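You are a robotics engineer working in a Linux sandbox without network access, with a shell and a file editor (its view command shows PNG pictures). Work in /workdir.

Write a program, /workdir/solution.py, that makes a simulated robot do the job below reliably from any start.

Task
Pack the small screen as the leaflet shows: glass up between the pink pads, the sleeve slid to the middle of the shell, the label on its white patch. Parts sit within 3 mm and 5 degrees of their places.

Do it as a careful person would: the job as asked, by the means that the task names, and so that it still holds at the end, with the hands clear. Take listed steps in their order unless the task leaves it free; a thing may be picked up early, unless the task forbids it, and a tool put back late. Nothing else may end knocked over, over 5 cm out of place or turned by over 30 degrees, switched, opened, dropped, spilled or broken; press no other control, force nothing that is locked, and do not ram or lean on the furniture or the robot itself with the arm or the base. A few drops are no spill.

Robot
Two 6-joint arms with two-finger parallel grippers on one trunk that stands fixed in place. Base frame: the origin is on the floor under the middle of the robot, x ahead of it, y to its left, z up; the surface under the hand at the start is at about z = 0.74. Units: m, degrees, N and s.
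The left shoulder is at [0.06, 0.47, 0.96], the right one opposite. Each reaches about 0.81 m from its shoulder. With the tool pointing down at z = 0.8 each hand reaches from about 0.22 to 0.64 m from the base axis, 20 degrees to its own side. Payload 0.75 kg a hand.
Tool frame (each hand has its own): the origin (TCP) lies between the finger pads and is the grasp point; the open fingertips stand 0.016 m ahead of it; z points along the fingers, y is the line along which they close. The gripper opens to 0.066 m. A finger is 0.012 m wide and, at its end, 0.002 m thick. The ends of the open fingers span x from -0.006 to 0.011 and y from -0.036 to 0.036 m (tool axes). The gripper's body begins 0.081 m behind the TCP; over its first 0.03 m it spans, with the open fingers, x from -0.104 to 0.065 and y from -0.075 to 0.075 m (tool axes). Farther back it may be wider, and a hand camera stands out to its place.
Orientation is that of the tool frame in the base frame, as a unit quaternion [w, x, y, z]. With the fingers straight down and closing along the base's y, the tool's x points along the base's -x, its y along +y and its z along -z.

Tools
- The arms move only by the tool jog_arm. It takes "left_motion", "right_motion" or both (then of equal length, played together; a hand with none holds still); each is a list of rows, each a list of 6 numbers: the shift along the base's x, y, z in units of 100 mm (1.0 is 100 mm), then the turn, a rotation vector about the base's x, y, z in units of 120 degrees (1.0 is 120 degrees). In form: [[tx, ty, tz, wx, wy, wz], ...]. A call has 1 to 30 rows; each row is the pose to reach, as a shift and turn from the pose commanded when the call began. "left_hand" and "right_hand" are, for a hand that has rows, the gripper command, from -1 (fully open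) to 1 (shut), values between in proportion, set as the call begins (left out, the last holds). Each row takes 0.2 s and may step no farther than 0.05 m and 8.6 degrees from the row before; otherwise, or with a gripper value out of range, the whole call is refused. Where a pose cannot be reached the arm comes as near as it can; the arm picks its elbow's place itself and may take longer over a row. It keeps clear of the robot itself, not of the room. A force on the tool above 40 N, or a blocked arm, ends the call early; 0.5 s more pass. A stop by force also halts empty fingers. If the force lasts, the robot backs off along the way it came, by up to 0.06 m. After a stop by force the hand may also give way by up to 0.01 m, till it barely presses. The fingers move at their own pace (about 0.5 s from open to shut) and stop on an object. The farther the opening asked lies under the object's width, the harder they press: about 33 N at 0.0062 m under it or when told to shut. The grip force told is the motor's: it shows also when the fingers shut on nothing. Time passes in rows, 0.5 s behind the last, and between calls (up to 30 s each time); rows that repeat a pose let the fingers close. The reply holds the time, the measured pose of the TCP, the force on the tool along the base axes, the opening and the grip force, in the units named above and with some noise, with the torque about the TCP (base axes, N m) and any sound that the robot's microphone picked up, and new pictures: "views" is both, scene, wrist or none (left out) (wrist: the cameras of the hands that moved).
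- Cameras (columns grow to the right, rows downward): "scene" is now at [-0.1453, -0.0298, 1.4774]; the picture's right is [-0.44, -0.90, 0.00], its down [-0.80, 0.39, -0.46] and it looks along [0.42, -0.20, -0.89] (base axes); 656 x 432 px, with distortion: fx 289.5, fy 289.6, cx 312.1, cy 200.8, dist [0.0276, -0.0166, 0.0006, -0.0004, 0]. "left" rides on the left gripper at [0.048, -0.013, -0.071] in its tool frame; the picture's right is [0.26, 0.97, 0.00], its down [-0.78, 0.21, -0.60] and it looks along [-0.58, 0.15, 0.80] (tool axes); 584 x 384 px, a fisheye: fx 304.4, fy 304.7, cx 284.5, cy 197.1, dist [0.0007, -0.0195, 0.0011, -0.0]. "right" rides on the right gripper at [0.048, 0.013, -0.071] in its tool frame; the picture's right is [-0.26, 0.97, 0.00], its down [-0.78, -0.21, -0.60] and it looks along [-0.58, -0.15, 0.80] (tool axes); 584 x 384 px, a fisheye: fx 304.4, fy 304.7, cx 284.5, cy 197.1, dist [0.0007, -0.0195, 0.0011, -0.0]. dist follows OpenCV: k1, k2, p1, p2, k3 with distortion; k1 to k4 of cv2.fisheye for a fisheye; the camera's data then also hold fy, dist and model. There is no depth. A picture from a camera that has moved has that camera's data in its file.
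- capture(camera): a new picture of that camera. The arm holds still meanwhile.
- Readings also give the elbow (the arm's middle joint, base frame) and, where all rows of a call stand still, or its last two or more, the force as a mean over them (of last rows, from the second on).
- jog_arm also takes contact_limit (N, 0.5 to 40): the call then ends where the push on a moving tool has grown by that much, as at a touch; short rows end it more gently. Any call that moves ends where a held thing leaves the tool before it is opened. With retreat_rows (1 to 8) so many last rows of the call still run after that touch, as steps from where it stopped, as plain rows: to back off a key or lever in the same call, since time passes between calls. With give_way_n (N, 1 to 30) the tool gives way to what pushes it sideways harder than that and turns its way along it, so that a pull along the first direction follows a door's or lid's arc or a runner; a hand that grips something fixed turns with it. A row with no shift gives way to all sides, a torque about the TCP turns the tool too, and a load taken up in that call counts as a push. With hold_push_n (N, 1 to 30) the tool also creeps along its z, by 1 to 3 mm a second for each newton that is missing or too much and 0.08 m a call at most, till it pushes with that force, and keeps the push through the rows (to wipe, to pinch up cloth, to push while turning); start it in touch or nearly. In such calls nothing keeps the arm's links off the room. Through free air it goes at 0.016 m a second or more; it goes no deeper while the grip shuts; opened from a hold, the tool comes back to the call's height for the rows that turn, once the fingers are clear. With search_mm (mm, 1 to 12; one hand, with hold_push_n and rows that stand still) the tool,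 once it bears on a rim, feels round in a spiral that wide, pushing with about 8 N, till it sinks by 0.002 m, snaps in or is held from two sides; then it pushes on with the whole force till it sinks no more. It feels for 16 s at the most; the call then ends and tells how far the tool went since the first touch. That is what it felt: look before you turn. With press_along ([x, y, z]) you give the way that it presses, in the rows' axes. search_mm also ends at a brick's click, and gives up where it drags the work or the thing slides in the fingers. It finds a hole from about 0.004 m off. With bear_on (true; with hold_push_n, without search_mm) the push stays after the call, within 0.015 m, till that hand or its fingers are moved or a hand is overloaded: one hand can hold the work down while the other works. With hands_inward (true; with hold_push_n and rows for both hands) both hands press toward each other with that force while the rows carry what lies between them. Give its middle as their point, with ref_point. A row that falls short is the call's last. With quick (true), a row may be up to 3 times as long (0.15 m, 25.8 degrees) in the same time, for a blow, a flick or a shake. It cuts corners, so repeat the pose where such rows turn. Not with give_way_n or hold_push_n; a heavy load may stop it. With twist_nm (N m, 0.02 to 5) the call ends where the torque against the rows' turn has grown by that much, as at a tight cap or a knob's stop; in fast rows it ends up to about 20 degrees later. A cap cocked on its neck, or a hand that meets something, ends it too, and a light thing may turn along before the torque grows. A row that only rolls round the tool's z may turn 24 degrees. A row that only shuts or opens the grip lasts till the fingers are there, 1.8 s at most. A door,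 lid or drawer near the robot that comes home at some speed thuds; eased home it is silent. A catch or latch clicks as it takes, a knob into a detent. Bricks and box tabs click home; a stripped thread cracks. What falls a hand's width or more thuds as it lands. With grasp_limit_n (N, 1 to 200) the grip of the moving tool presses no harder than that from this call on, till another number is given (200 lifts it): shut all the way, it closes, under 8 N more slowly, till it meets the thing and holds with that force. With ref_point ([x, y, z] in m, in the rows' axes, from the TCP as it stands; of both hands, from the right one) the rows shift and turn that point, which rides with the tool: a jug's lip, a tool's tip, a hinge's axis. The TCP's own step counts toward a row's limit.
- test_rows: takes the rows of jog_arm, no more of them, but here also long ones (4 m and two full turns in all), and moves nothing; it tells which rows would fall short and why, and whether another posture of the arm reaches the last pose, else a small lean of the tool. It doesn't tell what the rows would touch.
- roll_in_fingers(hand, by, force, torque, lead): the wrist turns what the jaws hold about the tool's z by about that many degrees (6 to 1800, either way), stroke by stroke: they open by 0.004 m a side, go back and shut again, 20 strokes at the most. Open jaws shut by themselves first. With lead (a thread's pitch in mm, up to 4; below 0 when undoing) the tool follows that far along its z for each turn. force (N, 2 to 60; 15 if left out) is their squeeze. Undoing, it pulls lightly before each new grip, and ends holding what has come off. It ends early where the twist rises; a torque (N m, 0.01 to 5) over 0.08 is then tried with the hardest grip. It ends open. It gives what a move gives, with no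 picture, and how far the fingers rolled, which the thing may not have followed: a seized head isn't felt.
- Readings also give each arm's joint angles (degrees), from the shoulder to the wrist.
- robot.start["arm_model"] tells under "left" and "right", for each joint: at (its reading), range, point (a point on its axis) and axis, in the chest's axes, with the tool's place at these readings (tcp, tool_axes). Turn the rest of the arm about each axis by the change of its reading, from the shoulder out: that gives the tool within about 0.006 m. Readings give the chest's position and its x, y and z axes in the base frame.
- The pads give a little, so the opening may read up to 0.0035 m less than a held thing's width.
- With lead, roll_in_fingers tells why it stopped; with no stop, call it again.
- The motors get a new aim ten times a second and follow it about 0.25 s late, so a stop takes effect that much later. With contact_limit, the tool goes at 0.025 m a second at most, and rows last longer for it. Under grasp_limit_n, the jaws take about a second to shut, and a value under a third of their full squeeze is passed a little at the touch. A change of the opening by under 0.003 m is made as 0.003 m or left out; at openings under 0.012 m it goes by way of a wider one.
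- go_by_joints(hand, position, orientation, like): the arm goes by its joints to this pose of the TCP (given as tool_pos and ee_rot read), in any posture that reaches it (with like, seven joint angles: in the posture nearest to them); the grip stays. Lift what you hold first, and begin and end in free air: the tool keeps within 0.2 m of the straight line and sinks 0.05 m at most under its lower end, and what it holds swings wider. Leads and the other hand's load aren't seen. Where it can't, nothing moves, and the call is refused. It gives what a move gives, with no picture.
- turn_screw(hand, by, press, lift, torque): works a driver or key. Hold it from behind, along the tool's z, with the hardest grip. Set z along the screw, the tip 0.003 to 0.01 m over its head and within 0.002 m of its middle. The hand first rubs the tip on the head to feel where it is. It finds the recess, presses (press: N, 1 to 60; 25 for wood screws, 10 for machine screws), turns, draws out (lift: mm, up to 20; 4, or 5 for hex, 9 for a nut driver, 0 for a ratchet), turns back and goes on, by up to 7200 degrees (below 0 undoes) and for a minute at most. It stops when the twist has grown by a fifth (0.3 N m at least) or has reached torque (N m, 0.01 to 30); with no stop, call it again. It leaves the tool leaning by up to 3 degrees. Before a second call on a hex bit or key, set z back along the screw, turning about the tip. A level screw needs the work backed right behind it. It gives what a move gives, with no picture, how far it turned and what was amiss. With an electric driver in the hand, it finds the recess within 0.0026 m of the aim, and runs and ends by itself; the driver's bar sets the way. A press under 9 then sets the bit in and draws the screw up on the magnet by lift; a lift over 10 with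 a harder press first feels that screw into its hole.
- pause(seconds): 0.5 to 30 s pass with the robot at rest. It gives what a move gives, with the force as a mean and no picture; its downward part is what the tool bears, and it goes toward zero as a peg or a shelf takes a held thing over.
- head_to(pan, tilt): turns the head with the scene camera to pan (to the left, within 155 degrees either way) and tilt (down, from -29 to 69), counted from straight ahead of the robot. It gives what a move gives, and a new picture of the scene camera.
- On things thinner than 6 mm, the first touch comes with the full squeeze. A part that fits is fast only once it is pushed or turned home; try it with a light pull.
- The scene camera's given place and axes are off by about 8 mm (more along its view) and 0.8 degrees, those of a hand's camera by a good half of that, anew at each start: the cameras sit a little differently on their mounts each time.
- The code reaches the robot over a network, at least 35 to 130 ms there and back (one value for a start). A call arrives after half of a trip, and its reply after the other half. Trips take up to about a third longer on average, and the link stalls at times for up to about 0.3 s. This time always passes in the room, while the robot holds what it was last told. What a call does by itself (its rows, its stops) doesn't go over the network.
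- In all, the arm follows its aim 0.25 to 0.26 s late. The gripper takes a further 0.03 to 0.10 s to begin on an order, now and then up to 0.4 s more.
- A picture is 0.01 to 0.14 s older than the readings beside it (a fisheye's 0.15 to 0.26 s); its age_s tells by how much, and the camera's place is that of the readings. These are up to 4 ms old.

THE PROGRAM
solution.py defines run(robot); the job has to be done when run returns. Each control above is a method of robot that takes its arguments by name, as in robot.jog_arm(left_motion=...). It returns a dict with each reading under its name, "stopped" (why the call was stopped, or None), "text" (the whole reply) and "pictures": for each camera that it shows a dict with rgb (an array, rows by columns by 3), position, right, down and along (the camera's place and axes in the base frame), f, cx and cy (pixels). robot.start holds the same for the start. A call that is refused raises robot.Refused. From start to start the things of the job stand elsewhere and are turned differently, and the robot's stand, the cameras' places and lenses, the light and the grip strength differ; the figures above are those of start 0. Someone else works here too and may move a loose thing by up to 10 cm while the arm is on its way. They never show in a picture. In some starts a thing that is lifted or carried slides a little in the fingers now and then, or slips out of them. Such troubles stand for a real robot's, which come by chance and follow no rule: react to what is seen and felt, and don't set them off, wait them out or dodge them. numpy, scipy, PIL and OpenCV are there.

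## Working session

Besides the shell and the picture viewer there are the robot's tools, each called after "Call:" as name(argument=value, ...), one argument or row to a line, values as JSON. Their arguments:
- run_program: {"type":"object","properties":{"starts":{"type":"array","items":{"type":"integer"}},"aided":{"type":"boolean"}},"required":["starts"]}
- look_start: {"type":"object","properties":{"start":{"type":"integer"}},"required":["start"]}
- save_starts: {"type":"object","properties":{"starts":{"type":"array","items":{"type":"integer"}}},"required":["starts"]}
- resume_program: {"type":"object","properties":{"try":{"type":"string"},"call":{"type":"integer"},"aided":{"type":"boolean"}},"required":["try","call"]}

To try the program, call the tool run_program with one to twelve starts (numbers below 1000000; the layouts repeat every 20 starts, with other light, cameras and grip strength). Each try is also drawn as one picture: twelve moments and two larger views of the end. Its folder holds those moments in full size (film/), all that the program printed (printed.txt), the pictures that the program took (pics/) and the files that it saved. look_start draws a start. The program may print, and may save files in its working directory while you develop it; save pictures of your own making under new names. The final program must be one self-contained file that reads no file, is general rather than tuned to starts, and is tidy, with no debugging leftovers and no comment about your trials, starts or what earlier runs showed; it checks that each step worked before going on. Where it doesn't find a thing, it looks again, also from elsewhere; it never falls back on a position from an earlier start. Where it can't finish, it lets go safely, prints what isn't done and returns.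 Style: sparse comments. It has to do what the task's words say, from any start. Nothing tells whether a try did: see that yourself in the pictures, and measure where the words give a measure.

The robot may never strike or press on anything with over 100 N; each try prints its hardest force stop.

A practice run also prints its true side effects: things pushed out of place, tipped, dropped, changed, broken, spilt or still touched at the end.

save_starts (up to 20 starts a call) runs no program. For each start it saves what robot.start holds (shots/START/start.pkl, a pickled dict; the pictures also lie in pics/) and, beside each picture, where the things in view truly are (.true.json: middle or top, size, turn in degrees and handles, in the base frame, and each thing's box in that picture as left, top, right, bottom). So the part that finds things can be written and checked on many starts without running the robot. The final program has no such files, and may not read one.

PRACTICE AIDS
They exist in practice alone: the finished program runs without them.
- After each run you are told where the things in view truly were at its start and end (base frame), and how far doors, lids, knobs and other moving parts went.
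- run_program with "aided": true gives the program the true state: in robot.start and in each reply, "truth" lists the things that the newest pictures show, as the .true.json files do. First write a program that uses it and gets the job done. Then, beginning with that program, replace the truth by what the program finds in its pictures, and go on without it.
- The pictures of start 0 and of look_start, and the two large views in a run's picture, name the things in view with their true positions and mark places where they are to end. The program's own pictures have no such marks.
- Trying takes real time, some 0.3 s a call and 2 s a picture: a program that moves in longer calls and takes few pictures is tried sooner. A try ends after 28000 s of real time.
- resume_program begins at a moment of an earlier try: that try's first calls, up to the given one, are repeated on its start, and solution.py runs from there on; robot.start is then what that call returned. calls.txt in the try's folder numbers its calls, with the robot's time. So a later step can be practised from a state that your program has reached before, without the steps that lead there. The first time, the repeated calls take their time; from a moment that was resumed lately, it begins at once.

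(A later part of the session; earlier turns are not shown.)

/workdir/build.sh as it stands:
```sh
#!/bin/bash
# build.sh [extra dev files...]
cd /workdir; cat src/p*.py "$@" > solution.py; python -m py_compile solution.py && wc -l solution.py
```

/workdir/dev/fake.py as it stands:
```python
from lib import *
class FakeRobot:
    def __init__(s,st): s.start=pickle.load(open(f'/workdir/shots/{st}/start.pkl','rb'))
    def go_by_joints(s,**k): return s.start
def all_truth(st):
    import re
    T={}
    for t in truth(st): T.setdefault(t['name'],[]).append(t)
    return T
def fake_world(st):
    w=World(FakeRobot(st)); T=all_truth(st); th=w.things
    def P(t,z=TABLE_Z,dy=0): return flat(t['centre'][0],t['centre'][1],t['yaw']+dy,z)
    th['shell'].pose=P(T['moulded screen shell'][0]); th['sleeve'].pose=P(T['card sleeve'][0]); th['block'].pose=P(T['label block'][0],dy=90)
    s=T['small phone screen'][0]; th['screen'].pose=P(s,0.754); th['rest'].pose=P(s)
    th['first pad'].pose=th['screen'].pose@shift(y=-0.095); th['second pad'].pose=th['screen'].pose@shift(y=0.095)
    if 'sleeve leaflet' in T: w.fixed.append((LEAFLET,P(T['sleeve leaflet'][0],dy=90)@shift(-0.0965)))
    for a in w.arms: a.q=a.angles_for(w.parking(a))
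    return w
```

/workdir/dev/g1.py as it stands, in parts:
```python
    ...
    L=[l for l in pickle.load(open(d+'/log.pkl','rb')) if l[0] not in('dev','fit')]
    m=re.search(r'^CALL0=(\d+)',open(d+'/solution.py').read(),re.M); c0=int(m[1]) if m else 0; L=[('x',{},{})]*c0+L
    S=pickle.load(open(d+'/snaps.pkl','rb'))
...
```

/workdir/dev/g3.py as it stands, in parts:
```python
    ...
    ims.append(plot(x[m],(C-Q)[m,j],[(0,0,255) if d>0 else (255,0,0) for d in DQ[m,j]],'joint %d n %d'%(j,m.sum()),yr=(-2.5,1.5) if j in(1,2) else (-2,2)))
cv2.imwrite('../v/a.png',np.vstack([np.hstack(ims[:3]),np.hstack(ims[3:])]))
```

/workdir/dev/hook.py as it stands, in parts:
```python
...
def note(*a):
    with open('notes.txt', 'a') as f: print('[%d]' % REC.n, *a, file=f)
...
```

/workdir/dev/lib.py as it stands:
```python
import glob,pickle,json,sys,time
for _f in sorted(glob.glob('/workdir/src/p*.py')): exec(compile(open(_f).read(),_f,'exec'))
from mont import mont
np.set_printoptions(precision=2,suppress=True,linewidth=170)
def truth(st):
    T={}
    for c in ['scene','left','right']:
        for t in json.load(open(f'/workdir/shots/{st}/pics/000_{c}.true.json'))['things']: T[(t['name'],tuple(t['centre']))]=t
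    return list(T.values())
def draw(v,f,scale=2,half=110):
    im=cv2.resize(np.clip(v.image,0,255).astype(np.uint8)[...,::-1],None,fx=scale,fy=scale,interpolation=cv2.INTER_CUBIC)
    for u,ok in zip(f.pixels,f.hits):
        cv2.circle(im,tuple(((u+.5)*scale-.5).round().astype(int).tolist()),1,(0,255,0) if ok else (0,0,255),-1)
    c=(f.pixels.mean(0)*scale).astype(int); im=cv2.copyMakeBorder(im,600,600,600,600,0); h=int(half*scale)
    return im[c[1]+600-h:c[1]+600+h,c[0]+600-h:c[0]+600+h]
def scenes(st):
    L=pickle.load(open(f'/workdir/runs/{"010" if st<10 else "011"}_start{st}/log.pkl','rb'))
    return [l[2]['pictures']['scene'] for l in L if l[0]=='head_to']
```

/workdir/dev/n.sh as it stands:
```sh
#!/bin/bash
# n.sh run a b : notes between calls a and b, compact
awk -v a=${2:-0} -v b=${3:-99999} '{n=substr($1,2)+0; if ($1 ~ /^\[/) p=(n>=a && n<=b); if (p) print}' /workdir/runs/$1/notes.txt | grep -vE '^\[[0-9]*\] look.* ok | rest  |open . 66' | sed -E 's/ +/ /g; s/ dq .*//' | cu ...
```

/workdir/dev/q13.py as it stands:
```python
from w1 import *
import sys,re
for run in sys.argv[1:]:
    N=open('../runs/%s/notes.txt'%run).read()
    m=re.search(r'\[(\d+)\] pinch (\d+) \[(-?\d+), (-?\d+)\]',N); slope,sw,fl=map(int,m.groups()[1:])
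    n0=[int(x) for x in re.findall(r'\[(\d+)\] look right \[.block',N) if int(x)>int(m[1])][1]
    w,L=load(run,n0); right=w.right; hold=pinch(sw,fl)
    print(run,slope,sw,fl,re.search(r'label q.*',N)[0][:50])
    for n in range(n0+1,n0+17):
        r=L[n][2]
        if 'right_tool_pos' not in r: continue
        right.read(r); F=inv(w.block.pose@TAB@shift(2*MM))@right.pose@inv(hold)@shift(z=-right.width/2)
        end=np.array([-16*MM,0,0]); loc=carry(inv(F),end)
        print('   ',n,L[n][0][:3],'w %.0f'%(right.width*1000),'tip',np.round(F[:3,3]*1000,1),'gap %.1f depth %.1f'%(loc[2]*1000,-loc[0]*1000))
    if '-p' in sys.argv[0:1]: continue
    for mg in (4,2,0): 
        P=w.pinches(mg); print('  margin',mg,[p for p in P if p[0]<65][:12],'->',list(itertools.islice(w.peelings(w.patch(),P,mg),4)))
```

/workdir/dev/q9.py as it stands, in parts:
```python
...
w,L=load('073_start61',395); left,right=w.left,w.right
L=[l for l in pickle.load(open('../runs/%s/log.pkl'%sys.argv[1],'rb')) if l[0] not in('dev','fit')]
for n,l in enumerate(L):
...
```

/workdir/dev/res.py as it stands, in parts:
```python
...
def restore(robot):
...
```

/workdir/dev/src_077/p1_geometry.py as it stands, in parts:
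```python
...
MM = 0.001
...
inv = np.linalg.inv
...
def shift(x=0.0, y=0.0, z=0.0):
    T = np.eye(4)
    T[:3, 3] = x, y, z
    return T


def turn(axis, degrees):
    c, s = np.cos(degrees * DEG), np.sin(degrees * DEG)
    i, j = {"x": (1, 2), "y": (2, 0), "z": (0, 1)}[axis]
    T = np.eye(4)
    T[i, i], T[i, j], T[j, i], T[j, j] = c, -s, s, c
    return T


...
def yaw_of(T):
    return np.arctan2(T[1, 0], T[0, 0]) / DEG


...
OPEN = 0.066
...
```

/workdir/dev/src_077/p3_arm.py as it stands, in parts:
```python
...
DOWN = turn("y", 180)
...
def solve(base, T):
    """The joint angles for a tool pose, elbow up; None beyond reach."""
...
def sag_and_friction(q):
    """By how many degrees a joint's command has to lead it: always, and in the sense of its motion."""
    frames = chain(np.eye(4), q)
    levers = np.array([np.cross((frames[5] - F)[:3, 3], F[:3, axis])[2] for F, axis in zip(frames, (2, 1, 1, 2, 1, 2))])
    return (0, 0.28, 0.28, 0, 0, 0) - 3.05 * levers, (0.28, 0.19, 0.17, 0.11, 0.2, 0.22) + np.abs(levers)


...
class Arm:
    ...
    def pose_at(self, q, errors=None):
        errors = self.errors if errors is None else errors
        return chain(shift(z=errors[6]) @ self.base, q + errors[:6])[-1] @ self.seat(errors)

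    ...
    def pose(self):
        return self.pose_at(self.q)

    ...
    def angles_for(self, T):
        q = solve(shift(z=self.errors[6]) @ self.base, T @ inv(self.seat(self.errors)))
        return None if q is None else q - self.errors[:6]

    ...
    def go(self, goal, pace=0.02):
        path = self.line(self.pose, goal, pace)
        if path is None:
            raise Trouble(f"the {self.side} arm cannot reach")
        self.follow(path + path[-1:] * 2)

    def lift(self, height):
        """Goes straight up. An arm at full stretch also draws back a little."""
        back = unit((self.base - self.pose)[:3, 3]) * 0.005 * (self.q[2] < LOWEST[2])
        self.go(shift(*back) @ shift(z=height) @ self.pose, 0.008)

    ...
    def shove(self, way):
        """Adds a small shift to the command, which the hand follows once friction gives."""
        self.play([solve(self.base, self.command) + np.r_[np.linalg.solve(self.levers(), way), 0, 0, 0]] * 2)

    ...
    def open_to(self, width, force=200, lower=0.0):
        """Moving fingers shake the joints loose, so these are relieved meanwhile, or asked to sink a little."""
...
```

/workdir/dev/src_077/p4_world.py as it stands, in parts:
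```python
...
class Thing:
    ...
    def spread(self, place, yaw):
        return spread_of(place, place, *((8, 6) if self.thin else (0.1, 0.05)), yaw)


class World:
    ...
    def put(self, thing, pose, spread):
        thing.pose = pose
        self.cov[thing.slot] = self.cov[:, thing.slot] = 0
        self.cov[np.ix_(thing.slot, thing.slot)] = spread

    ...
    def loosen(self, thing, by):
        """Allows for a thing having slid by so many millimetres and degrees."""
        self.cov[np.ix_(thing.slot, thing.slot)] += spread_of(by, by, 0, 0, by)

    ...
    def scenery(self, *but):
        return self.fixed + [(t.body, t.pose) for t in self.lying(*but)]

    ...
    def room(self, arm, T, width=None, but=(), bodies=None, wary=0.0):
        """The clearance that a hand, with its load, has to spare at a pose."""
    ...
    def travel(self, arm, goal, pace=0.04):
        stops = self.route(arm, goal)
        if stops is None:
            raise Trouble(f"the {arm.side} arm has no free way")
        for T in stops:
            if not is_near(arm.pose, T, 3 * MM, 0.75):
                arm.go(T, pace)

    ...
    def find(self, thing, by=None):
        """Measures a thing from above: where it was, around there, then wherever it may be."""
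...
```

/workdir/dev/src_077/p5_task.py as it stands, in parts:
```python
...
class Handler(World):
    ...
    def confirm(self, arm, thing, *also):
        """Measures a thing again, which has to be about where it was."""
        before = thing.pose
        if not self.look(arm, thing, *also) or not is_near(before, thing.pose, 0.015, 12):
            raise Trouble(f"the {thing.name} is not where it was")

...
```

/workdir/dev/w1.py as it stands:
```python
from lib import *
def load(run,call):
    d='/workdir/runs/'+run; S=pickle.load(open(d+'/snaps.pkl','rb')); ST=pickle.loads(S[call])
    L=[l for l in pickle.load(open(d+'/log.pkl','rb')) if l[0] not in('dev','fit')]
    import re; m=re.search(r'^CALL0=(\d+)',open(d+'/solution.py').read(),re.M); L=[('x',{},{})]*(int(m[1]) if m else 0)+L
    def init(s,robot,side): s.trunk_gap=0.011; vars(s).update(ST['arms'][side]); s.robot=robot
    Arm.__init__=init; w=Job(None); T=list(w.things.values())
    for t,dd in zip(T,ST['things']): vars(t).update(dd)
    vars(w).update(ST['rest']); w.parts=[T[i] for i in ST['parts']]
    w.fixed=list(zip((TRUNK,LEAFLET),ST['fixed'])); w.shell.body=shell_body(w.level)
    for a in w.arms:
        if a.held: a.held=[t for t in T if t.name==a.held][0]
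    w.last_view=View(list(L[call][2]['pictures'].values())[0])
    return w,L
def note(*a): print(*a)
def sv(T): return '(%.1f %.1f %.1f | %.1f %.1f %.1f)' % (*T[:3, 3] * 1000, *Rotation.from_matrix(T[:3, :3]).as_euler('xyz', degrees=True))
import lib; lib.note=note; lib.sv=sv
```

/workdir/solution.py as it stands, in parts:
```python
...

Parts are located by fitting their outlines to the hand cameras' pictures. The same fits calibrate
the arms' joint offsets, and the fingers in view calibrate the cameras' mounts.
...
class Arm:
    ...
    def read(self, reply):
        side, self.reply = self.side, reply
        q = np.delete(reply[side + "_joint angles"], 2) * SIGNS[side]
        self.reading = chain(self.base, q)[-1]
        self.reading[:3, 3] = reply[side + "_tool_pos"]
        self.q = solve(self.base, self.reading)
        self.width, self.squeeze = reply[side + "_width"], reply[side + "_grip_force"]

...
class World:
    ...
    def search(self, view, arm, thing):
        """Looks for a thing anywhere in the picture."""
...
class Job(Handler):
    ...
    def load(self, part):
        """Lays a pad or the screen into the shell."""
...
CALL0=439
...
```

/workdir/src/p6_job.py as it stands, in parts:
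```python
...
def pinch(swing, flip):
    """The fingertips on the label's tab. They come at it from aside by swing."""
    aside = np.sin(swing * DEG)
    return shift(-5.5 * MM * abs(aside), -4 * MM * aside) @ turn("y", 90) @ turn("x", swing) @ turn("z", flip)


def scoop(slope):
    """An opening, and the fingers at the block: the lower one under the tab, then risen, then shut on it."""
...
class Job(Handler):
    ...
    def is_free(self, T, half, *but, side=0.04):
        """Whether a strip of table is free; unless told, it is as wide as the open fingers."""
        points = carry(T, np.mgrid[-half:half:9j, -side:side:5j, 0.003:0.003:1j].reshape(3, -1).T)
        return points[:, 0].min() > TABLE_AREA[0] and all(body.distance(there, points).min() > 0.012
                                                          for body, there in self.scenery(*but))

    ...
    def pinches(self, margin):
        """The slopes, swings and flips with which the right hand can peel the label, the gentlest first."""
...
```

View /workdir/v/a.png

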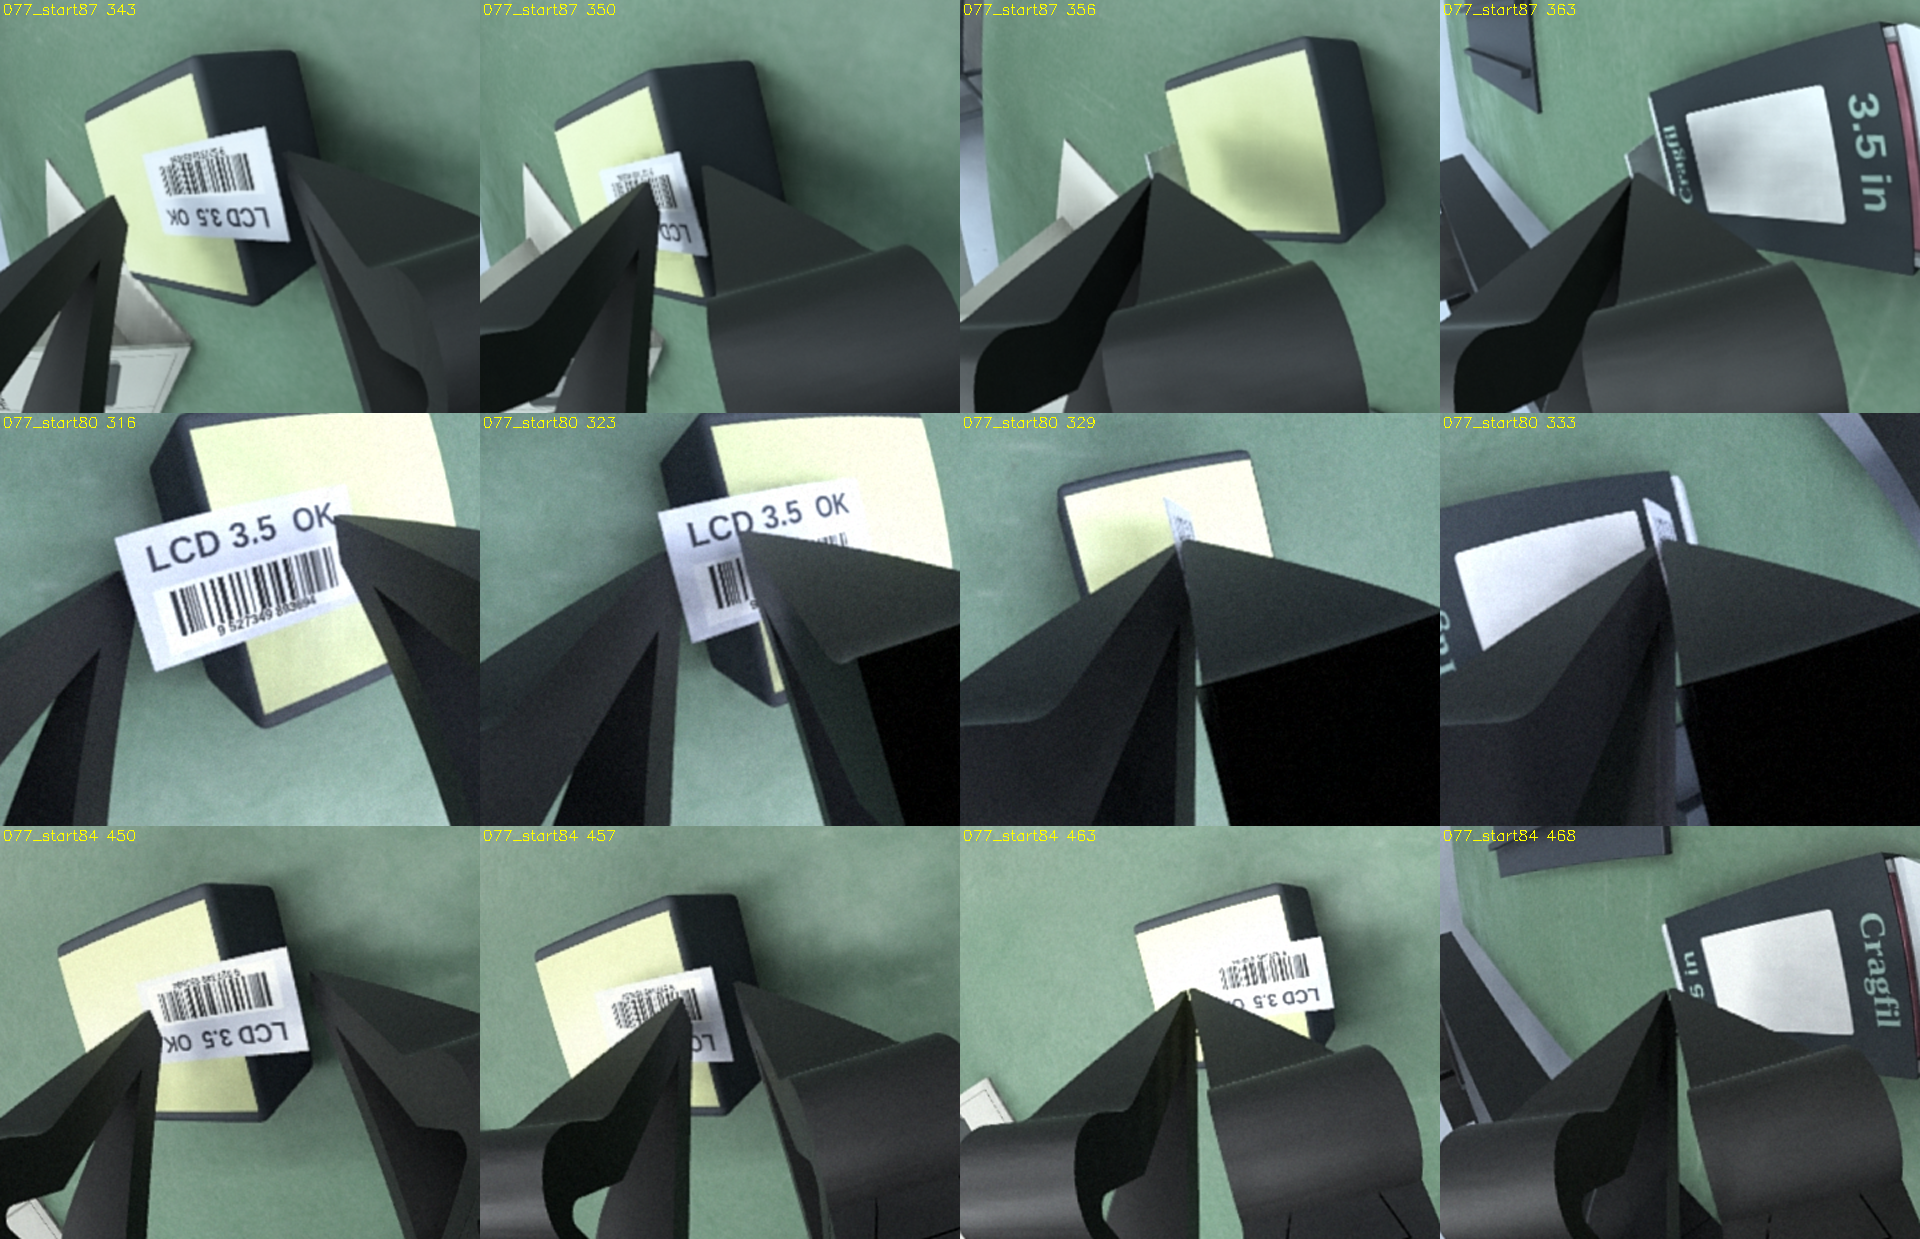

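```bash
cd /workdir/dev; cat > q12.py <<'E'
import pickle,sys,numpy as np,cv2,re
rows=[]
for a in sys.argv[1:]:
    run,n0=a.split(':'); n0=int(n0)
    L=[l for l in pickle.load(open('../runs/%s/log.pkl'%run,'rb')) if l[0] not in('dev','fit')]
    m=re.search(r'^CALL0=(\d+)',open('../runs/%s/solution.py'%run).read(),re.M); L=[('x',{},{})]*(int(m[1]) if m else 0)+L
    ims=[]
    for n in range(n0,len(L)):
        if L[n][0]=='capture' and 'right' in L[n][2]['pictures']:
            im=np.array(L[n][2]['pictures']['right']['rgb'])[20:330,110:470].copy(); im=cv2.resize(im,(400,344),interpolation=cv2.INTER_CUBIC); cv2.putText(im,'%s %d'%(run,n),(2,14),0,0.5,(255,255,0),1); ims.append(im)
            if len(ims)==4: break
    rows.append(np.hstack(ims+[ims[0]*0]*(4-len(ims))))
cv2.imwrite('../v/a.png',np.vstack(rows)[...,::-1])
E
python q12.py 078_start84:449; sed -i 's/range(n0+1,n0+17)/range(n0+1,n0+24)/; s/if .-p. in sys.argv\[0:1\]: continue/continue/' q13.py; sed -i "s/if int(x)>int(m\[1\])\]\[1\]/if int(x)>int(m[1])][1]/" q13.py; python q13.py 078_start84
```

```text
078_start84 65 20 -90 label q 0.00 n 140 (-8.0 7.9 -0.0 | 0.0 0.0 -6.0)
    449 jog w 66 tip [-10.2  -0.7 -20. ] gap 3.2 depth 20.6
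    450 pau w 66 tip [-10.4  -0.9 -20.1] gap 3.4 depth 20.6
    452 jog w 66 tip [-11.3  -3.    1.4] gap -4.9 depth 0.8
    453 pau w 66 tip [-11.   -2.7   1.5] gap -5.1 depth 0.7
    455 jog w 66 tip [-7.3 -0.4  0.9] gap -8.3 depth 2.8
    456 jog w 53 tip [-1.3 -0.2  3.5] gap -14.8 depth 2.9
    457 jog w 53 tip [-4.3  0.1  1.2] gap -11.1 depth 3.8
    458 jog w 39 tip [ 2.1 -0.4  4.5] gap -18.3 depth 3.5
    459 jog w 39 tip [-4.5  0.8  2.6] gap -11.6 depth 2.5
    460 jog w 26 tip [1.1 1.1 5.2] gap -17.6 depth 2.5
    461 jog w 26 tip [-4.  -0.7  1.8] gap -11.6 depth 3.4
    462 jog w 13 tip [ 2.3 -0.9  4.7] gap -18.5 depth 3.5
    463 jog w 13 tip [-5.7 -1.5  2. ] gap -10.2 depth 2.5
    464 jog w 13 tip [-6.5 -3.   1.7] gap -9.3 depth 2.4
    465 jog w 13 tip [-5.2 -1.   1.3] gap -10.3 depth 3.3
    466 pau w 13 tip [-5.1 -0.8  1.3] gap -10.5 depth 3.4
    468 jog w 0 tip [1.  0.1 3.5] gap -16.9 depth 3.8
    469 pau w 0 tip [1.  0.1 3.5] gap -16.9 depth 3.8
    470 jog w 0 tip [22.6 -2.4 48.8] gap -55.5 depth -28.1
    471 jog w 0 tip [22.8 -2.3 48.9] gap -55.7 depth -28.1
```

View /workdir/v/a.png

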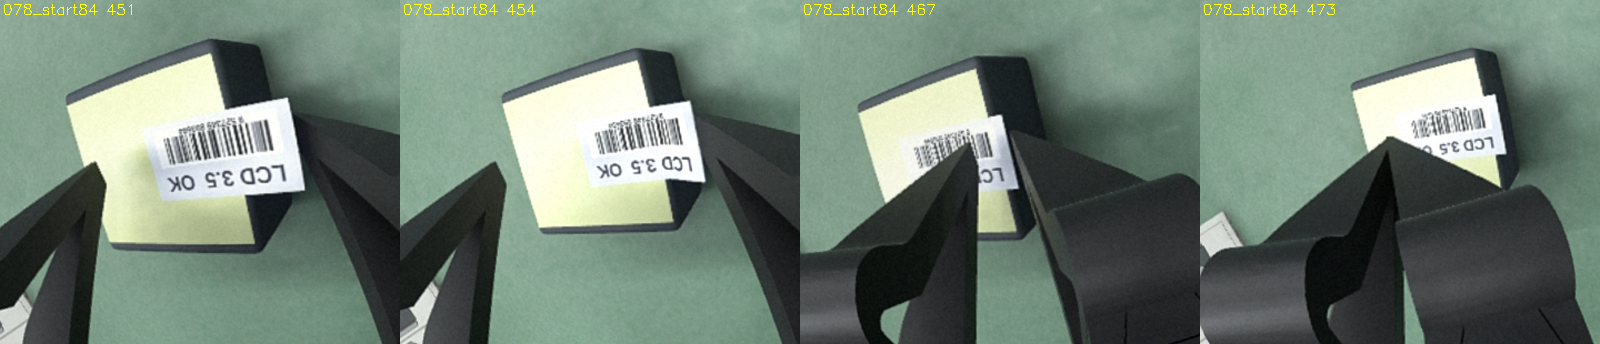

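```bash
cd /workdir/dev; cat > q15.py <<'E'
from w1 import *
import sys
np.set_printoptions(precision=0,suppress=True,linewidth=200)
st=pickle.load(open('../shots/0/start.pkl','rb')); print([ (j['range']) for j in st['arm_model']['right']['joints']] if 'joints' in st['arm_model']['right'] else st['arm_model']['right']['range'])
for run,call in (('077_start84',439),('077_start86',474),('077_start80',304)):
    w,L=load(run,call); arm=w.right; block=w.block.pose; others=w.scenery(w.block,w.shell,w.sleeve)
    print(run,sv(block))
    for slope in (35,45,55):
        for sw in (0,20,-20,35,-35):
            o,under,_,shut=scoop(slope); out=[]
            for fl in (90,-90):
                T=block@under@pinch(sw,fl); T2=T@shift(z=-0.04)
                out.append('%s room %4.0f %4.0f'%(arm.angles_for(T),w.room(arm,T,o,bodies=others)*1000,w.room(arm,T2,o,bodies=others)*1000))
            print('  ',slope,sw,*out)
E
python q15.py
```

```text
[[-175.0, 175.0], [-104.0, 70.0], [0.0, 0.0], [2.0, 178.0], [-175.0, 175.0], [-105.0, 126.0], [-175.0, 175.0]]
077_start84 (332.7 -381.5 740.0 | 0.0 0.0 -10.5)
   35 0 [  59.   22.  164. -110.   55.  -80.] room  -20  -40 [  60.   21.  162. -108.   54.   98.] room  -18  -35
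   35 20 [  64.   24.  150.  -74.   56. -107.] room  -18  -31 [ 64.  24. 148. -73.  57.  72.] room  -11  -32
   35 -20 [  36.   32.  173. -158.   79.  -63.] room  -42  -41 [  40.   30.  173. -154.   76.  118.] room  -42  -41
   35 35 [  63.   29.  138.  -58.   65. -120.] room   -2  -24 [ 62.  30. 137. -58.  66.  59.] room    2  -20
   35 -35 [ -2.  40. 172. 155.  88. -80.] room  -44  -43 [  2.  40. 173. 159.  90. 102.] room  -45  -47
   45 0 [  50.   12.  163. -111.   40.  -93.] room  -17  -23 [  52.   12.  161. -108.   40.   86.] room  -15  -20
   45 20 [  58.   18.  149.  -70.   49. -122.] room  -10  -19 [ 58.  19. 147. -69.  49.  57.] room   -7  -17
   45 -20 [  26.   17.  172. -169.   54.  -65.] room  -21  -25 [  29.   16.  171. -165.   53.  115.] room  -17  -25
   45 35 [  58.   25.  138.  -54.   61. -133.] room    2  -14 [ 58.  27. 136. -54.  61.  46.] room    6  -12
   45 -35 [ -4.  26. 171. 150.  66. -67.] room  -25  -28 [ -0.  25. 171. 154.  66. 114.] room  -25  -29
   55 0 [  41.    6.  160. -104.   26. -110.] room   -9   -0 [  43.    7.  159. -101.   27.   69.] room   -7   -0
   55 20 [  51.   14.  147.  -62.   42. -140.] room   -1   -1 [ 52.  15. 145. -61.  43.  40.] room    1   -3
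   55 -20 [ 18.   8. 168. 179.  33. -59.] room   -8  -11 [ 21.   7. 168. 183.  32. 120.] room   -8   -9
   55 35 [  54.   23.  136.  -48.   57. -148.] room    9    1 [ 54.  24. 134. -48.  57.  32.] room   13    2
   55 -35 [ -5.  17. 167. 140.  49. -50.] room   -4  -13 [ -3.  16. 168. 143.  48. 130.] room   -5  -12
077_start86 (331.9 -394.2 740.0 | -0.0 0.0 1.1)
   35 0 [  46.   26.  171. -143.   67.  -74.] room  -35  -36 [  49.   26.  170. -140.   67.  106.] room  -36  -36
   35 20 [ 63.  24. 159. -98.  57. -97.] room  -15  -33 [ 64.  25. 158. -97.  57.  82.] room  -14  -35
   35 -20 [ -2.  34. 173. 156.  81. -86.] room  -35  -35 [  3.  35. 174. 160.  84.  96.] room  -36  -34
   35 35 [  65.   28.  148.  -76.   62. -113.] room  -11  -34 [ 65.  29. 147. -76.  63.  67.] room   -7  -34
   35 -35 [-26.  34. 166. 118.  70. -85.] room  -33  -34 [-25.  34. 167. 120.  72.  94.] room  -35  -35
   45 0 [  37.   12.  169. -147.   45.  -86.] room   -9  -18 [  40.   13.  168. -143.   46.   94.] room  -10  -19
   45 20 [  56.   16.  157.  -94.   47. -114.] room  -10  -18 [ 57.  17. 156. -93.  48.  66.] room   -9  -18
   45 -20 [ -1.  17. 171. 152.  55. -73.] room  -10  -18 [  3.  18. 171. 156.  56. 107.] room  -12  -18
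   45 35 [  60.   23.  147.  -72.   57. -128.] room   -5  -18 [ 60.  25. 146. -72.  57.  52.] room   -3  -20
   45 -35 [-22.  24. 164. 115.  57. -66.] room   -9  -16 [-20.  24. 165. 118.  58. 113.] room  -10  -18
   55 0 [  30.    5.  164. -143.   25.  -99.] room   -0    1 [  33.    6.  164. -139.   26.   80.] room   -1   -0
   55 20 [  49.   12.  154.  -84.   39. -135.] room   -1   -4 [ 50.  13. 153. -84.  39.  45.] room   -1   -5
   55 -20 [ -0.   9. 166. 140.  35. -56.] room   -1   -3 [  2.   8. 166. 144.  35. 123.] room   -3   -5
   55 35 [  55.   20.  144.  -66.   52. -145.] room    2   -4 [ 55.  22. 143. -66.  53.  36.] room    4   -6
   55 -35 [-18.  18. 161. 106.  47. -46.] room    4   -3 [-17.  17. 162. 109.  47. 134.] room    1   -4
077_start80 (318.1 -388.1 740.0 | -0.0 -0.0 20.2)
   35 0 [  7.  33. 176. 171.  82. -97.] room  -39  -38 [ 12.  34. 177. 175.  84.  85.] room  -41  -42
   35 20 [  57.   29.  171. -125.   68.  -85.] room  -39  -43 [  60.   29.  170. -123.   67.   95.] room  -37  -44
   35 -20 [-30.  26. 168. 116.  61. -92.] room  -27  -29 [-29.  27. 169. 117.  63.  87.] room  -31  -33
   35 35 [  68.   29.  162.  -95.   62. -101.] room  -31  -48 [ 69.  30. 161. -94.  62.  79.] room  -30  -49
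   35 -35 [-35.  29. 157.  89.  61. -75.] room    6  -11 [-35.  28. 158.  90.  61. 104.] room  -16  -30
   45 0 [ 10.  13. 174. 173.  50. -92.] room  -20  -18 [ 14.  13. 174. 176.  51.  88.] room  -22  -19
   45 20 [  50.   15.  169. -124.   50. -105.] room  -25  -27 [  52.   16.  168. -122.   50.   75.] room  -26  -29
   45 -20 [-22.  16. 166. 114.  48. -73.] room   -6  -13 [-20.  15. 167. 116.  49. 106.] room  -10  -16
   45 35 [  62.   22.  160.  -92.   54. -119.] room  -28  -37 [ 63.  23. 159. -91.  54.  61.] room  -27  -37
   45 -35 [-30.  22. 156.  86.  54. -58.] room   10   -4 [-29.  22. 157.  87.  54. 121.] room    2   -8
   55 0 [ 12.   3. 168. 172.  25. -89.] room  -10   -5 [ 15.   3. 168. 176.  26.  91.] room  -11   -7
   55 20 [  44.    8.  165. -113.   35. -128.] room  -19  -13 [  46.    9.  164. -112.   36.   53.] room  -21  -12
   55 -20 [-15.   9. 162. 103.  36. -51.] room    1    0 [-14.   9. 163. 105.  36. 129.] room   -1    2
   55 35 [  57.   17.  157.  -84.   47. -139.] room  -20  -25 [ 58.  18. 156. -84.  48.  42.] room  -20  -28
   55 -35 [-24.  18. 153.  79.  48. -40.] room   17    9 [-24.  17. 154.  80.  49. 140.] room   13    9
```

```bash
cd /workdir/dev; cat > y16.py <<'E'
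def run(robot):
    job=restore(robot); arm,block=job.right,job.block
    job.find(block,arm)
    arm.open_to(0.048)
    def at(x,z): return block.pose@shift(x,0,z)@turn('y',-10)@DOWN
    job.travel(arm,at(-0.05,0.07)); job.confirm(arm,block)
    B=block.pose.copy(); arm.go(at(-0.047,0.028),0.008)
    for x in (-0.040,-0.036,-0.032,-0.028,-0.024):
        arm.go(B@shift(x,0,0.028)@turn('y',-10)@DOWN,0.004); note('push',x,sv(inv(B)@arm.pose),arm.reply['right_ft_force'])
    arm.go(B@shift(-0.047,0,0.028)@turn('y',-10)@DOWN,0.004); arm.lift(0.05); arm.open_to(OPEN)
    job.loosen(block,5); job.find(block,arm)
E
python res.py 077_start84 439 y16.py
```

```text
2068 solution.py
```

Call:
resume_program(
  try="077_start84",
  call=439,
)

```text
start 84: the program ran to its end; ended at 717 s after 18 calls; force stops 0; side effects: none; picture: runs/079_start84/film.png
truly, at the start (base frame, m): moulded screen shell middle [0.437, -0.071, 0.747], turned -48.0 degrees; foam pad middle [0.436, 0.07, 0.756], turned 12.0 degrees; small phone screen middle [0.416, 0.162, 0.756], turned 12.0 degrees; foam pad middle [0.395, 0.255, 0.756], turned 12.0 degrees; card sleeve middle [0.284, -0.12, 0.749], turned -118.0 degrees; sleeve label middle [0.31, -0.373, 0.785], turned -10.0 degrees; ribbed pad rest middle [0.416, 0.162, 0.747], turned -78.0 degrees; label block middle [0.337, -0.378, 0.762], turned -100.0 degrees; sleeve leaflet middle [0.672, -0.158, 0.873], turned -77.0 degrees
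truly, at the end (base frame, m): moulded screen shell middle [0.357, -0.067, 0.748], turned 119.0 degrees; foam pad middle [0.357, -0.066, 0.752], turned -61.0 degrees; card sleeve middle [0.358, -0.068, 0.749], turned 119.0 degrees; sleeve label middle [0.314, -0.373, 0.785], turned -9.0 degrees; label block middle [0.341, -0.378, 0.762], turned -99.0 degrees; ribbed pad rest middle [0.416, 0.162, 0.747], turned -78.0 degrees; sleeve leaflet middle [0.672, -0.158, 0.873], turned -77.0 degrees
```

```bash
cd /workdir/dev; ./n.sh 079_start84 439 600
```

```text
[441] r block q 1.00 n 227 d 225 chi 4.1 inn (-0.0 0.5 0.3 | 0.3 -0.0 -0.0) (332.7 -381.4 740.0 | 0.0 0.0 -10.5)
[442] open r 48.0 -> 48.0 f 0.0 moved [-0.45 -0.24 -0.37]
[445] r block q 0.99 n 181 d 195 chi 1.5 inn (-0.4 0.6 -0.1 | 0.1 0.1 0.2) (332.6 -381.3 740.0 | 0.0 0.0 -10.4)
[447] push -0.04 (-42.4 -2.7 27.2 | -179.6 9.5 -179.8) [-4.3, -0.7, 1.5]
[448] push -0.036 (-42.2 -2.7 26.7 | -179.3 9.1 -179.5) [-13.8, -2.4, 14.9]
[449] push -0.032 (-42.3 -2.6 26.3 | -179.0 8.8 -179.5) [-15.0, -0.6, 13.5]
[450] push -0.028 (-39.6 -2.1 26.2 | -179.0 8.6 -179.2) [-17.2, -0.1, 15.1]
[451] push -0.024 (-39.6 -2.2 25.8 | -179.0 8.2 -179.1) [-23.8, 1.5, 22.2]
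[457] r block q 1.00 n 226 d 226 chi 1.4 inn (4.5 -0.0 0.4 | 0.3 -0.0 0.2) (337.0 -382.3 740.0 | 0.0 0.0 -10.2)
```

```bash
cd /workdir/dev; cat dry.py | head -60; cat lib.py
```

```text
from fake import *
import lib, traceback, multiprocessing as mp
MSG=[]
lib.print=lambda *a:None; lib.note=lambda *a: None; lib.sv=lambda T:''
def sv(T): return '(%.0f %.0f %.0f)' % (*T[:2, 3] * 1000, yaw_of(T))
def setq(s,q,why):
    s.q=np.array(q); T=chain(s.base,s.q)[-1]@TIP; hand=hand_body(round(s.width/MM))
    g=TRUNK.distance(inv(T),np.vstack([hand.points,hand.corners])).min(); e=np.minimum(s.q-LOWEST,HIGHEST-s.q).min()
    w=s.world; o=w.other(s); fn=[f.name for f in traceback.extract_stack() if f.filename.endswith(('p6_job.py',))][-1:]
    for name,b in [('hand',(hand_body(round(o.width/MM)),o.pose)),('leaf',w.fixed[-1])]+[(t.name,(t.body,t.pose)) for t in w.lying() if not t.thin]:
        if norm((b[1]-s.pose)[:3,3])<0.4 and len(w.fixed)>1:
            hb=np.vstack([hand.points,hand.corners]); d=b[0].distance(b[1],carry(s.pose,hb)).min()
            if d<(-0.003 if name not in('shell','sleeve') else -0.0045) and not (name=='shell' and fn==['push_home']): MSG.append('%s %s %s %.0f'%(s.side[0],fn,name,d*1000))
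    if g<0.009 or e<-5: MSG.append('%s %s g%.0f e%.0f'%(s.side[0],[f.name for f in traceback.extract_stack() if f.filename.endswith(('p6_job.py',))][-1:],g*1000,e))
def follow(s,path,**k):
    for q in path[1::3]+path[-1:]: setq(s,q,'')
Arm.follow=follow
Arm.settle=lambda s,goal,*a,**k: setq(s,s.angles_for(goal),'')
Arm.sink=lambda s,d: None; Arm.picture=lambda s:None
def sink_to(s,h): T=s.pose; T[2,3]=h; setq(s,s.angles_for(T),'')
Arm.sink_to=sink_to; Arm.press=lambda s,h,b: sink_to(s,h)
Arm.shove=lambda s,way: setq(s,s.angles_for(shift(*way)@s.pose),'')
def open_to(s,w,force=200,lower=0): s.width=w if force>20 or force==20 else GRIPS[s.want.kind].width; s.squeeze=5
Arm.open_to=open_to
class V:
    def flatten(s,*a): return 1
    def share(s,*a): return 1,12
class F:
    def __init__(s,view,body,guess,*a): s.T,s.good,s.quality,s.count=guess,True,1,99
lib.Fit=F; lib.slide_search=lambda v,b,T,*a:T
class Dry(Job):
    def calibrate(s,arm): arm.q=arm.angles_for(s.parking(arm))
    def survey(s,*w):
        if s.ready: raise Trouble('survey')
        s.ready=True
    def look(s,arm,*w): s.last_view=V(); return True
    def check_load(s,arm): pass
    def refine(s,arm,t): pass
    def read_label(s,arm,g): return g
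    def clasp(s,arm,thing,*a):
        arm.want=thing
        if s.rng.random()<s.pw and not s.moved and thing.look!='x':
            for _ in range(50):
                a_,r=s.rng.uniform(0,6.3),s.rng.uniform(.04,.1); T=shift(r*np.cos(a_),r*np.sin(a_))@thing.pose
                if thing.pose[2,3]<0.745 and T[0,3]>0.21 and s.is_free(T,SHELL_HALF-0.006,thing,side=0.025): thing.pose=T; s.moved=thing.name+sv(T); raise Trouble('worker')
        Job.clasp(s,arm,thing,*a)
    def let_go(s,arm,by=2):
        t=arm.held; Job.let_go(s,arm,by); t.pose=t.pose@from_twist(np.r_[s.rng.normal(0,0.001,2),0,0,0,s.rng.normal(0,0.01)])
        if t.thin and t.pose[2,3]<0.746: t.pose=flat(*t.pose[:2,3],yaw_of(t.pose))
    def move(s,t,g): s.moves+=1; Job.move(s,t,g)
def one(seed):
    st=seed%20; rng=np.random.default_rng(seed); MSG.clear(); t0=time.time()
    w0=fake_world(st); w=Dry(FakeRobot(st)); w.rng=rng; w.ready=False; w.moved=''; w.pw=0.2*(seed>=20); w.moves=0
    for a in w.arms: a.read=lambda r:None; a.world=w
    w.fixed=w0.fixed
    for n,t in w0.things.items(): w.things[n].pose=t.pose
    if seed>=20:
        G=shift(*rng.uniform(-.02,.02,2))
        for t in w.lying(): t.pose=G@t.pose
        for t in (w.shell,w.sleeve,w.block):
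import glob,pickle,json,sys,time
for _f in sorted(glob.glob('/workdir/src/p*.py')): exec(compile(open(_f).read(),_f,'exec'))
from mont import mont
np.set_printoptions(precision=2,suppress=True,linewidth=170)
def truth(st):
    T={}
    for c in ['scene','left','right']:
        for t in json.load(open(f'/workdir/shots/{st}/pics/000_{c}.true.json'))['things']: T[(t['name'],tuple(t['centre']))]=t
    return list(T.values())
def draw(v,f,scale=2,half=110):
    im=cv2.resize(np.clip(v.image,0,255).astype(np.uint8)[...,::-1],None,fx=scale,fy=scale,interpolation=cv2.INTER_CUBIC)
    for u,ok in zip(f.pixels,f.hits):
        cv2.circle(im,tuple(((u+.5)*scale-.5).round().astype(int).tolist()),1,(0,255,0) if ok else (0,0,255),-1)
    c=(f.pixels.mean(0)*scale).astype(int); im=cv2.copyMakeBorder(im,600,600,600,600,0); h=int(half*scale)
    return im[c[1]+600-h:c[1]+600+h,c[0]+600-h:c[0]+600+h]
def scenes(st):
    L=pickle.load(open(f'/workdir/runs/{"010" if st<10 else "011"}_start{st}/log.pkl','rb'))
    return [l[2]['pictures']['scene'] for l in L if l[0]=='head_to']
```

```bash
cd /workdir/dev; sed -n 60,100p dry.py; cat > q16.py <<'E'
from fake import *
import lib
lib.note=lambda *a:None; lib.sv=lambda T:''
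for st in range(20):
    w0=fake_world(st); w=Job(FakeRobot(st)); w.fixed=w0.fixed
    for n,t in w0.things.items(): w.things[n].pose=t.pose
    B=w.block.pose; out=[]
    for d in (0,0.02,0.04):
        w.block.pose=B@shift(d); P=w.pinches(3)
        out.append(' '.join('%d:%s'%(sw,min([p[0] for p in P if p[1]==sw],default='--')) for sw in (0,20,-20,35,-35)))
    print('%2d (%.0f %.0f %3.0f)'%(st,*B[:2,3]*1000,yaw_of(B)),' | '.join(out), w.is_free(B@shift(0.04),0.04,w.block))
E
OMP_NUM_THREADS=1 python q16.py
```

```text
        for t in (w.shell,w.sleeve,w.block):
            for _ in range(50):
                T=shift(*rng.uniform(-.03,.03,2))@t.pose@turn('z',rng.uniform(-12,12) if t is w.block else rng.uniform(-180,180))
                if 0.27<T[0,3]<0.5 and w.is_free(T,0.06,t): t.pose=T; break
    lay=' '.join(t.name[:2]+sv(t.pose) for t in (w.rest,w.shell,w.sleeve,w.block)); tr=[]; ok=True
    steps=[w.get_ready]+[lambda i=i:w.load(w.parts[i]) for i in range(3)]+[w.slide,w.bring_label,w.lay_label,w.smooth,lambda:w.slide((2.2,2.2,2.5)),w.inspect]
    for i,step in enumerate(steps):
        for k in range(4):
            try:
                w.clear_hands(); step(); break
            except Trouble as e:
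                if str(e)!='worker': tr.append('%d:%s@%s'%(i,e,[f.name for f in traceback.extract_tb(e.__traceback__) if f.filename.endswith('p6_job.py')][-1:]))
            except Exception as e: tr.append(repr(traceback.format_exc()[-150:]))
        else: ok=False; break
    return '%d %s %.0fs m%d s%s end%s'%(seed,'ok' if ok else 'FAIL',time.time()-t0,w.moves,w.slope,sv(w.sleeve.pose))+(' '+w.moved+' '+lay+' '+' '.join(dict.fromkeys(tr)) if tr else '')+' '+'; '.join(list(dict.fromkeys(MSG))[:3])
if __name__=='__main__':
    seeds=[int(x) for x in sys.argv[2:]] if sys.argv[1]=='s' else range(int(sys.argv[1]),int(sys.argv[2]))
    with mp.Pool(2) as p:
        for r in p.imap(one,seeds): print(r,flush=True)
 0 (320 -388  20) 0:-- 20:-- -20:60 35:-- -35:55 | 0:-- 20:65 -20:50 35:70 -35:30 | 0:-- 20:60 -20:40 35:60 -35:30 True
 1 (464 -360  -2) 0:50 20:30 -20:60 35:30 -35:50 | 0:50 20:30 -20:60 35:30 -35:45 | 0:50 20:30 -20:60 35:30 -35:45 True
 2 (442 -423  11) 0:-- 20:50 -20:30 35:30 -35:30 | 0:-- 20:50 -20:35 35:30 -35:30 | 0:70 20:50 -20:35 35:30 -35:30 True
 3 (594 -326   8) 0:60 20:30 -20:45 35:30 -35:30 | 0:60 20:30 -20:45 35:30 -35:30 | 0:60 20:30 -20:40 35:30 -35:30 True
 4 (337 -378 -10) 0:60 20:60 -20:-- 35:55 -35:65 | 0:50 20:50 -20:-- 35:30 -35:60 | 0:40 20:30 -20:-- 35:30 -35:60 True
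 5 (423 -408   7) 0:-- 20:35 -20:50 35:30 -35:30 | 0:-- 20:35 -20:50 35:30 -35:30 | 0:-- 20:40 -20:45 35:30 -35:30 True
 6 (334 -393   1) 0:-- 20:65 -20:65 35:65 -35:65 | 0:-- 20:55 -20:60 35:55 -35:55 | 0:-- 20:45 -20:60 35:35 -35:45 True
 7 (484 -216  38) 0:65 20:50 -20:30 35:30 -35:30 | 0:65 20:45 -20:30 35:30 -35:30 | 0:65 20:45 -20:30 35:30 -35:30 True
 8 (473 -283   5) 0:45 20:30 -20:70 35:30 -35:50 | 0:45 20:30 -20:65 35:30 -35:50 | 0:45 20:30 -20:65 35:30 -35:45 True
 9 (365 -327 -11) 0:50 20:40 -20:-- 35:30 -35:70 | 0:30 20:30 -20:-- 35:30 -35:70 | 0:30 20:30 -20:-- 35:30 -35:65 True
10 (436 -375 -25) 0:30 20:30 -20:-- 35:30 -35:70 | 0:30 20:30 -20:-- 35:30 -35:70 | 0:30 20:30 -20:-- 35:30 -35:65 True
11 (357 -473 -11) 0:-- 20:50 -20:60 35:30 -35:55 | 0:-- 20:30 -20:60 35:30 -35:50 | 0:-- 20:30 -20:60 35:30 -35:45 True
12 (552 -324 -34) 0:30 20:30 -20:30 35:30 -35:-- | 0:30 20:30 -20:30 35:30 -35:-- | 0:30 20:30 -20:30 35:30 -35:-- True
13 (373 -421 -18) 0:40 20:30 -20:-- 35:30 -35:60 | 0:30 20:30 -20:-- 35:30 -35:60 | 0:30 20:30 -20:-- 35:30 -35:60 True
14 (522 -251   8) 0:45 20:30 -20:65 35:30 -35:45 | 0:45 20:30 -20:60 35:30 -35:45 | 0:45 20:30 -20:60 35:30 -35:40 False
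15 (485 -392   8) 0:70 20:40 -20:45 35:30 -35:30 | 0:70 20:40 -20:45 35:30 -35:30 | 0:70 20:35 -20:45 35:30 -35:30 True
16 (374 -400 -21) 0:35 20:30 -20:-- 35:30 -35:70 | 0:30 20:30 -20:-- 35:30 -35:65 | 0:30 20:30 -20:-- 35:30 -35:65 True
17 (368 -407  -5) 0:-- 20:45 -20:65 35:30 -35:50 | 0:-- 20:30 -20:60 35:30 -35:45 | 0:-- 20:30 -20:60 35:30 -35:45 True
18 (344 -315  37) 0:-- 20:60 -20:30 35:-- -35:30 | 0:-- 20:55 -20:30 35:65 -35:30 | 0:-- 20:55 -20:30 35:45 -35:30 True
19 (477 -478   1) 0:70 20:45 -20:40 35:30 -35:-- | 0:70 20:45 -20:40 35:30 -35:-- | 0:70 20:45 -20:40 35:30 -35:-- True
```

```bash
cd /workdir/dev; cat > y16.py <<'E'
def run(robot):
    job=restore(robot); arm,block=job.right,job.block
    job.find(block,arm)
    arm.open_to(0.048)
    def at(x,z): return block.pose@shift(x,0,z)@turn('y',-10)@DOWN
    job.travel(arm,at(-0.05,0.07)); job.confirm(arm,block)
    B=block.pose.copy(); arm.go(at(-0.049,0.018),0.008)
    for i in range(22):
        T=inv(B)@arm.pose
        if T[0,3]>-0.008: break
        f=np.array(arm.reply['right_ft_force'])
        up=np.clip((f[2]-5)*0.3,-2,3)*MM*(i>1)
        arm.shove(B[:3,:3]@[4*MM,-0.5*T[1,3],up]); note('push',i,'up %.1f'%(up*1000),sv(inv(B)@arm.pose),arm.reply['right_ft_force'],sv(inv(B)@arm.pose_at(solve(arm.base,arm.command)-sag_and_friction(arm.q)[0])))
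    arm.go(shift(*-0.01*B[:3,0])@arm.pose,0.004); arm.lift(0.06); arm.open_to(OPEN)
    job.put(block,B@shift(0.035),block.spread(20,10)); job.find(block,arm)
E
python res.py 077_start84 439 y16.py
```

```text
2072 solution.py
```

Call:
resume_program(
  try="077_start84",
  call=439,
)

```text
start 84: the program ran to its end; ended at 722 s after 27 calls; force stops 0; side effects: none; picture: runs/080_start84/film.png
truly, at the start (base frame, m): moulded screen shell middle [0.437, -0.071, 0.747], turned -48.0 degrees; foam pad middle [0.436, 0.07, 0.756], turned 12.0 degrees; small phone screen middle [0.416, 0.162, 0.756], turned 12.0 degrees; foam pad middle [0.395, 0.255, 0.756], turned 12.0 degrees; card sleeve middle [0.284, -0.12, 0.749], turned -118.0 degrees; sleeve label middle [0.31, -0.373, 0.785], turned -10.0 degrees; ribbed pad rest middle [0.416, 0.162, 0.747], turned -78.0 degrees; label block middle [0.337, -0.378, 0.762], turned -100.0 degrees; sleeve leaflet middle [0.672, -0.158, 0.873], turned -77.0 degrees
truly, at the end (base frame, m): moulded screen shell middle [0.357, -0.067, 0.748], turned 119.0 degrees; foam pad middle [0.357, -0.066, 0.752], turned -61.0 degrees; card sleeve middle [0.358, -0.068, 0.749], turned 119.0 degrees; sleeve label middle [0.345, -0.381, 0.785], turned -16.0 degrees; label block middle [0.371, -0.388, 0.762], turned -106.0 degrees; sleeve leaflet middle [0.672, -0.158, 0.873], turned -77.0 degrees; ribbed pad rest middle [0.416, 0.162, 0.747], turned -78.0 degrees
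```

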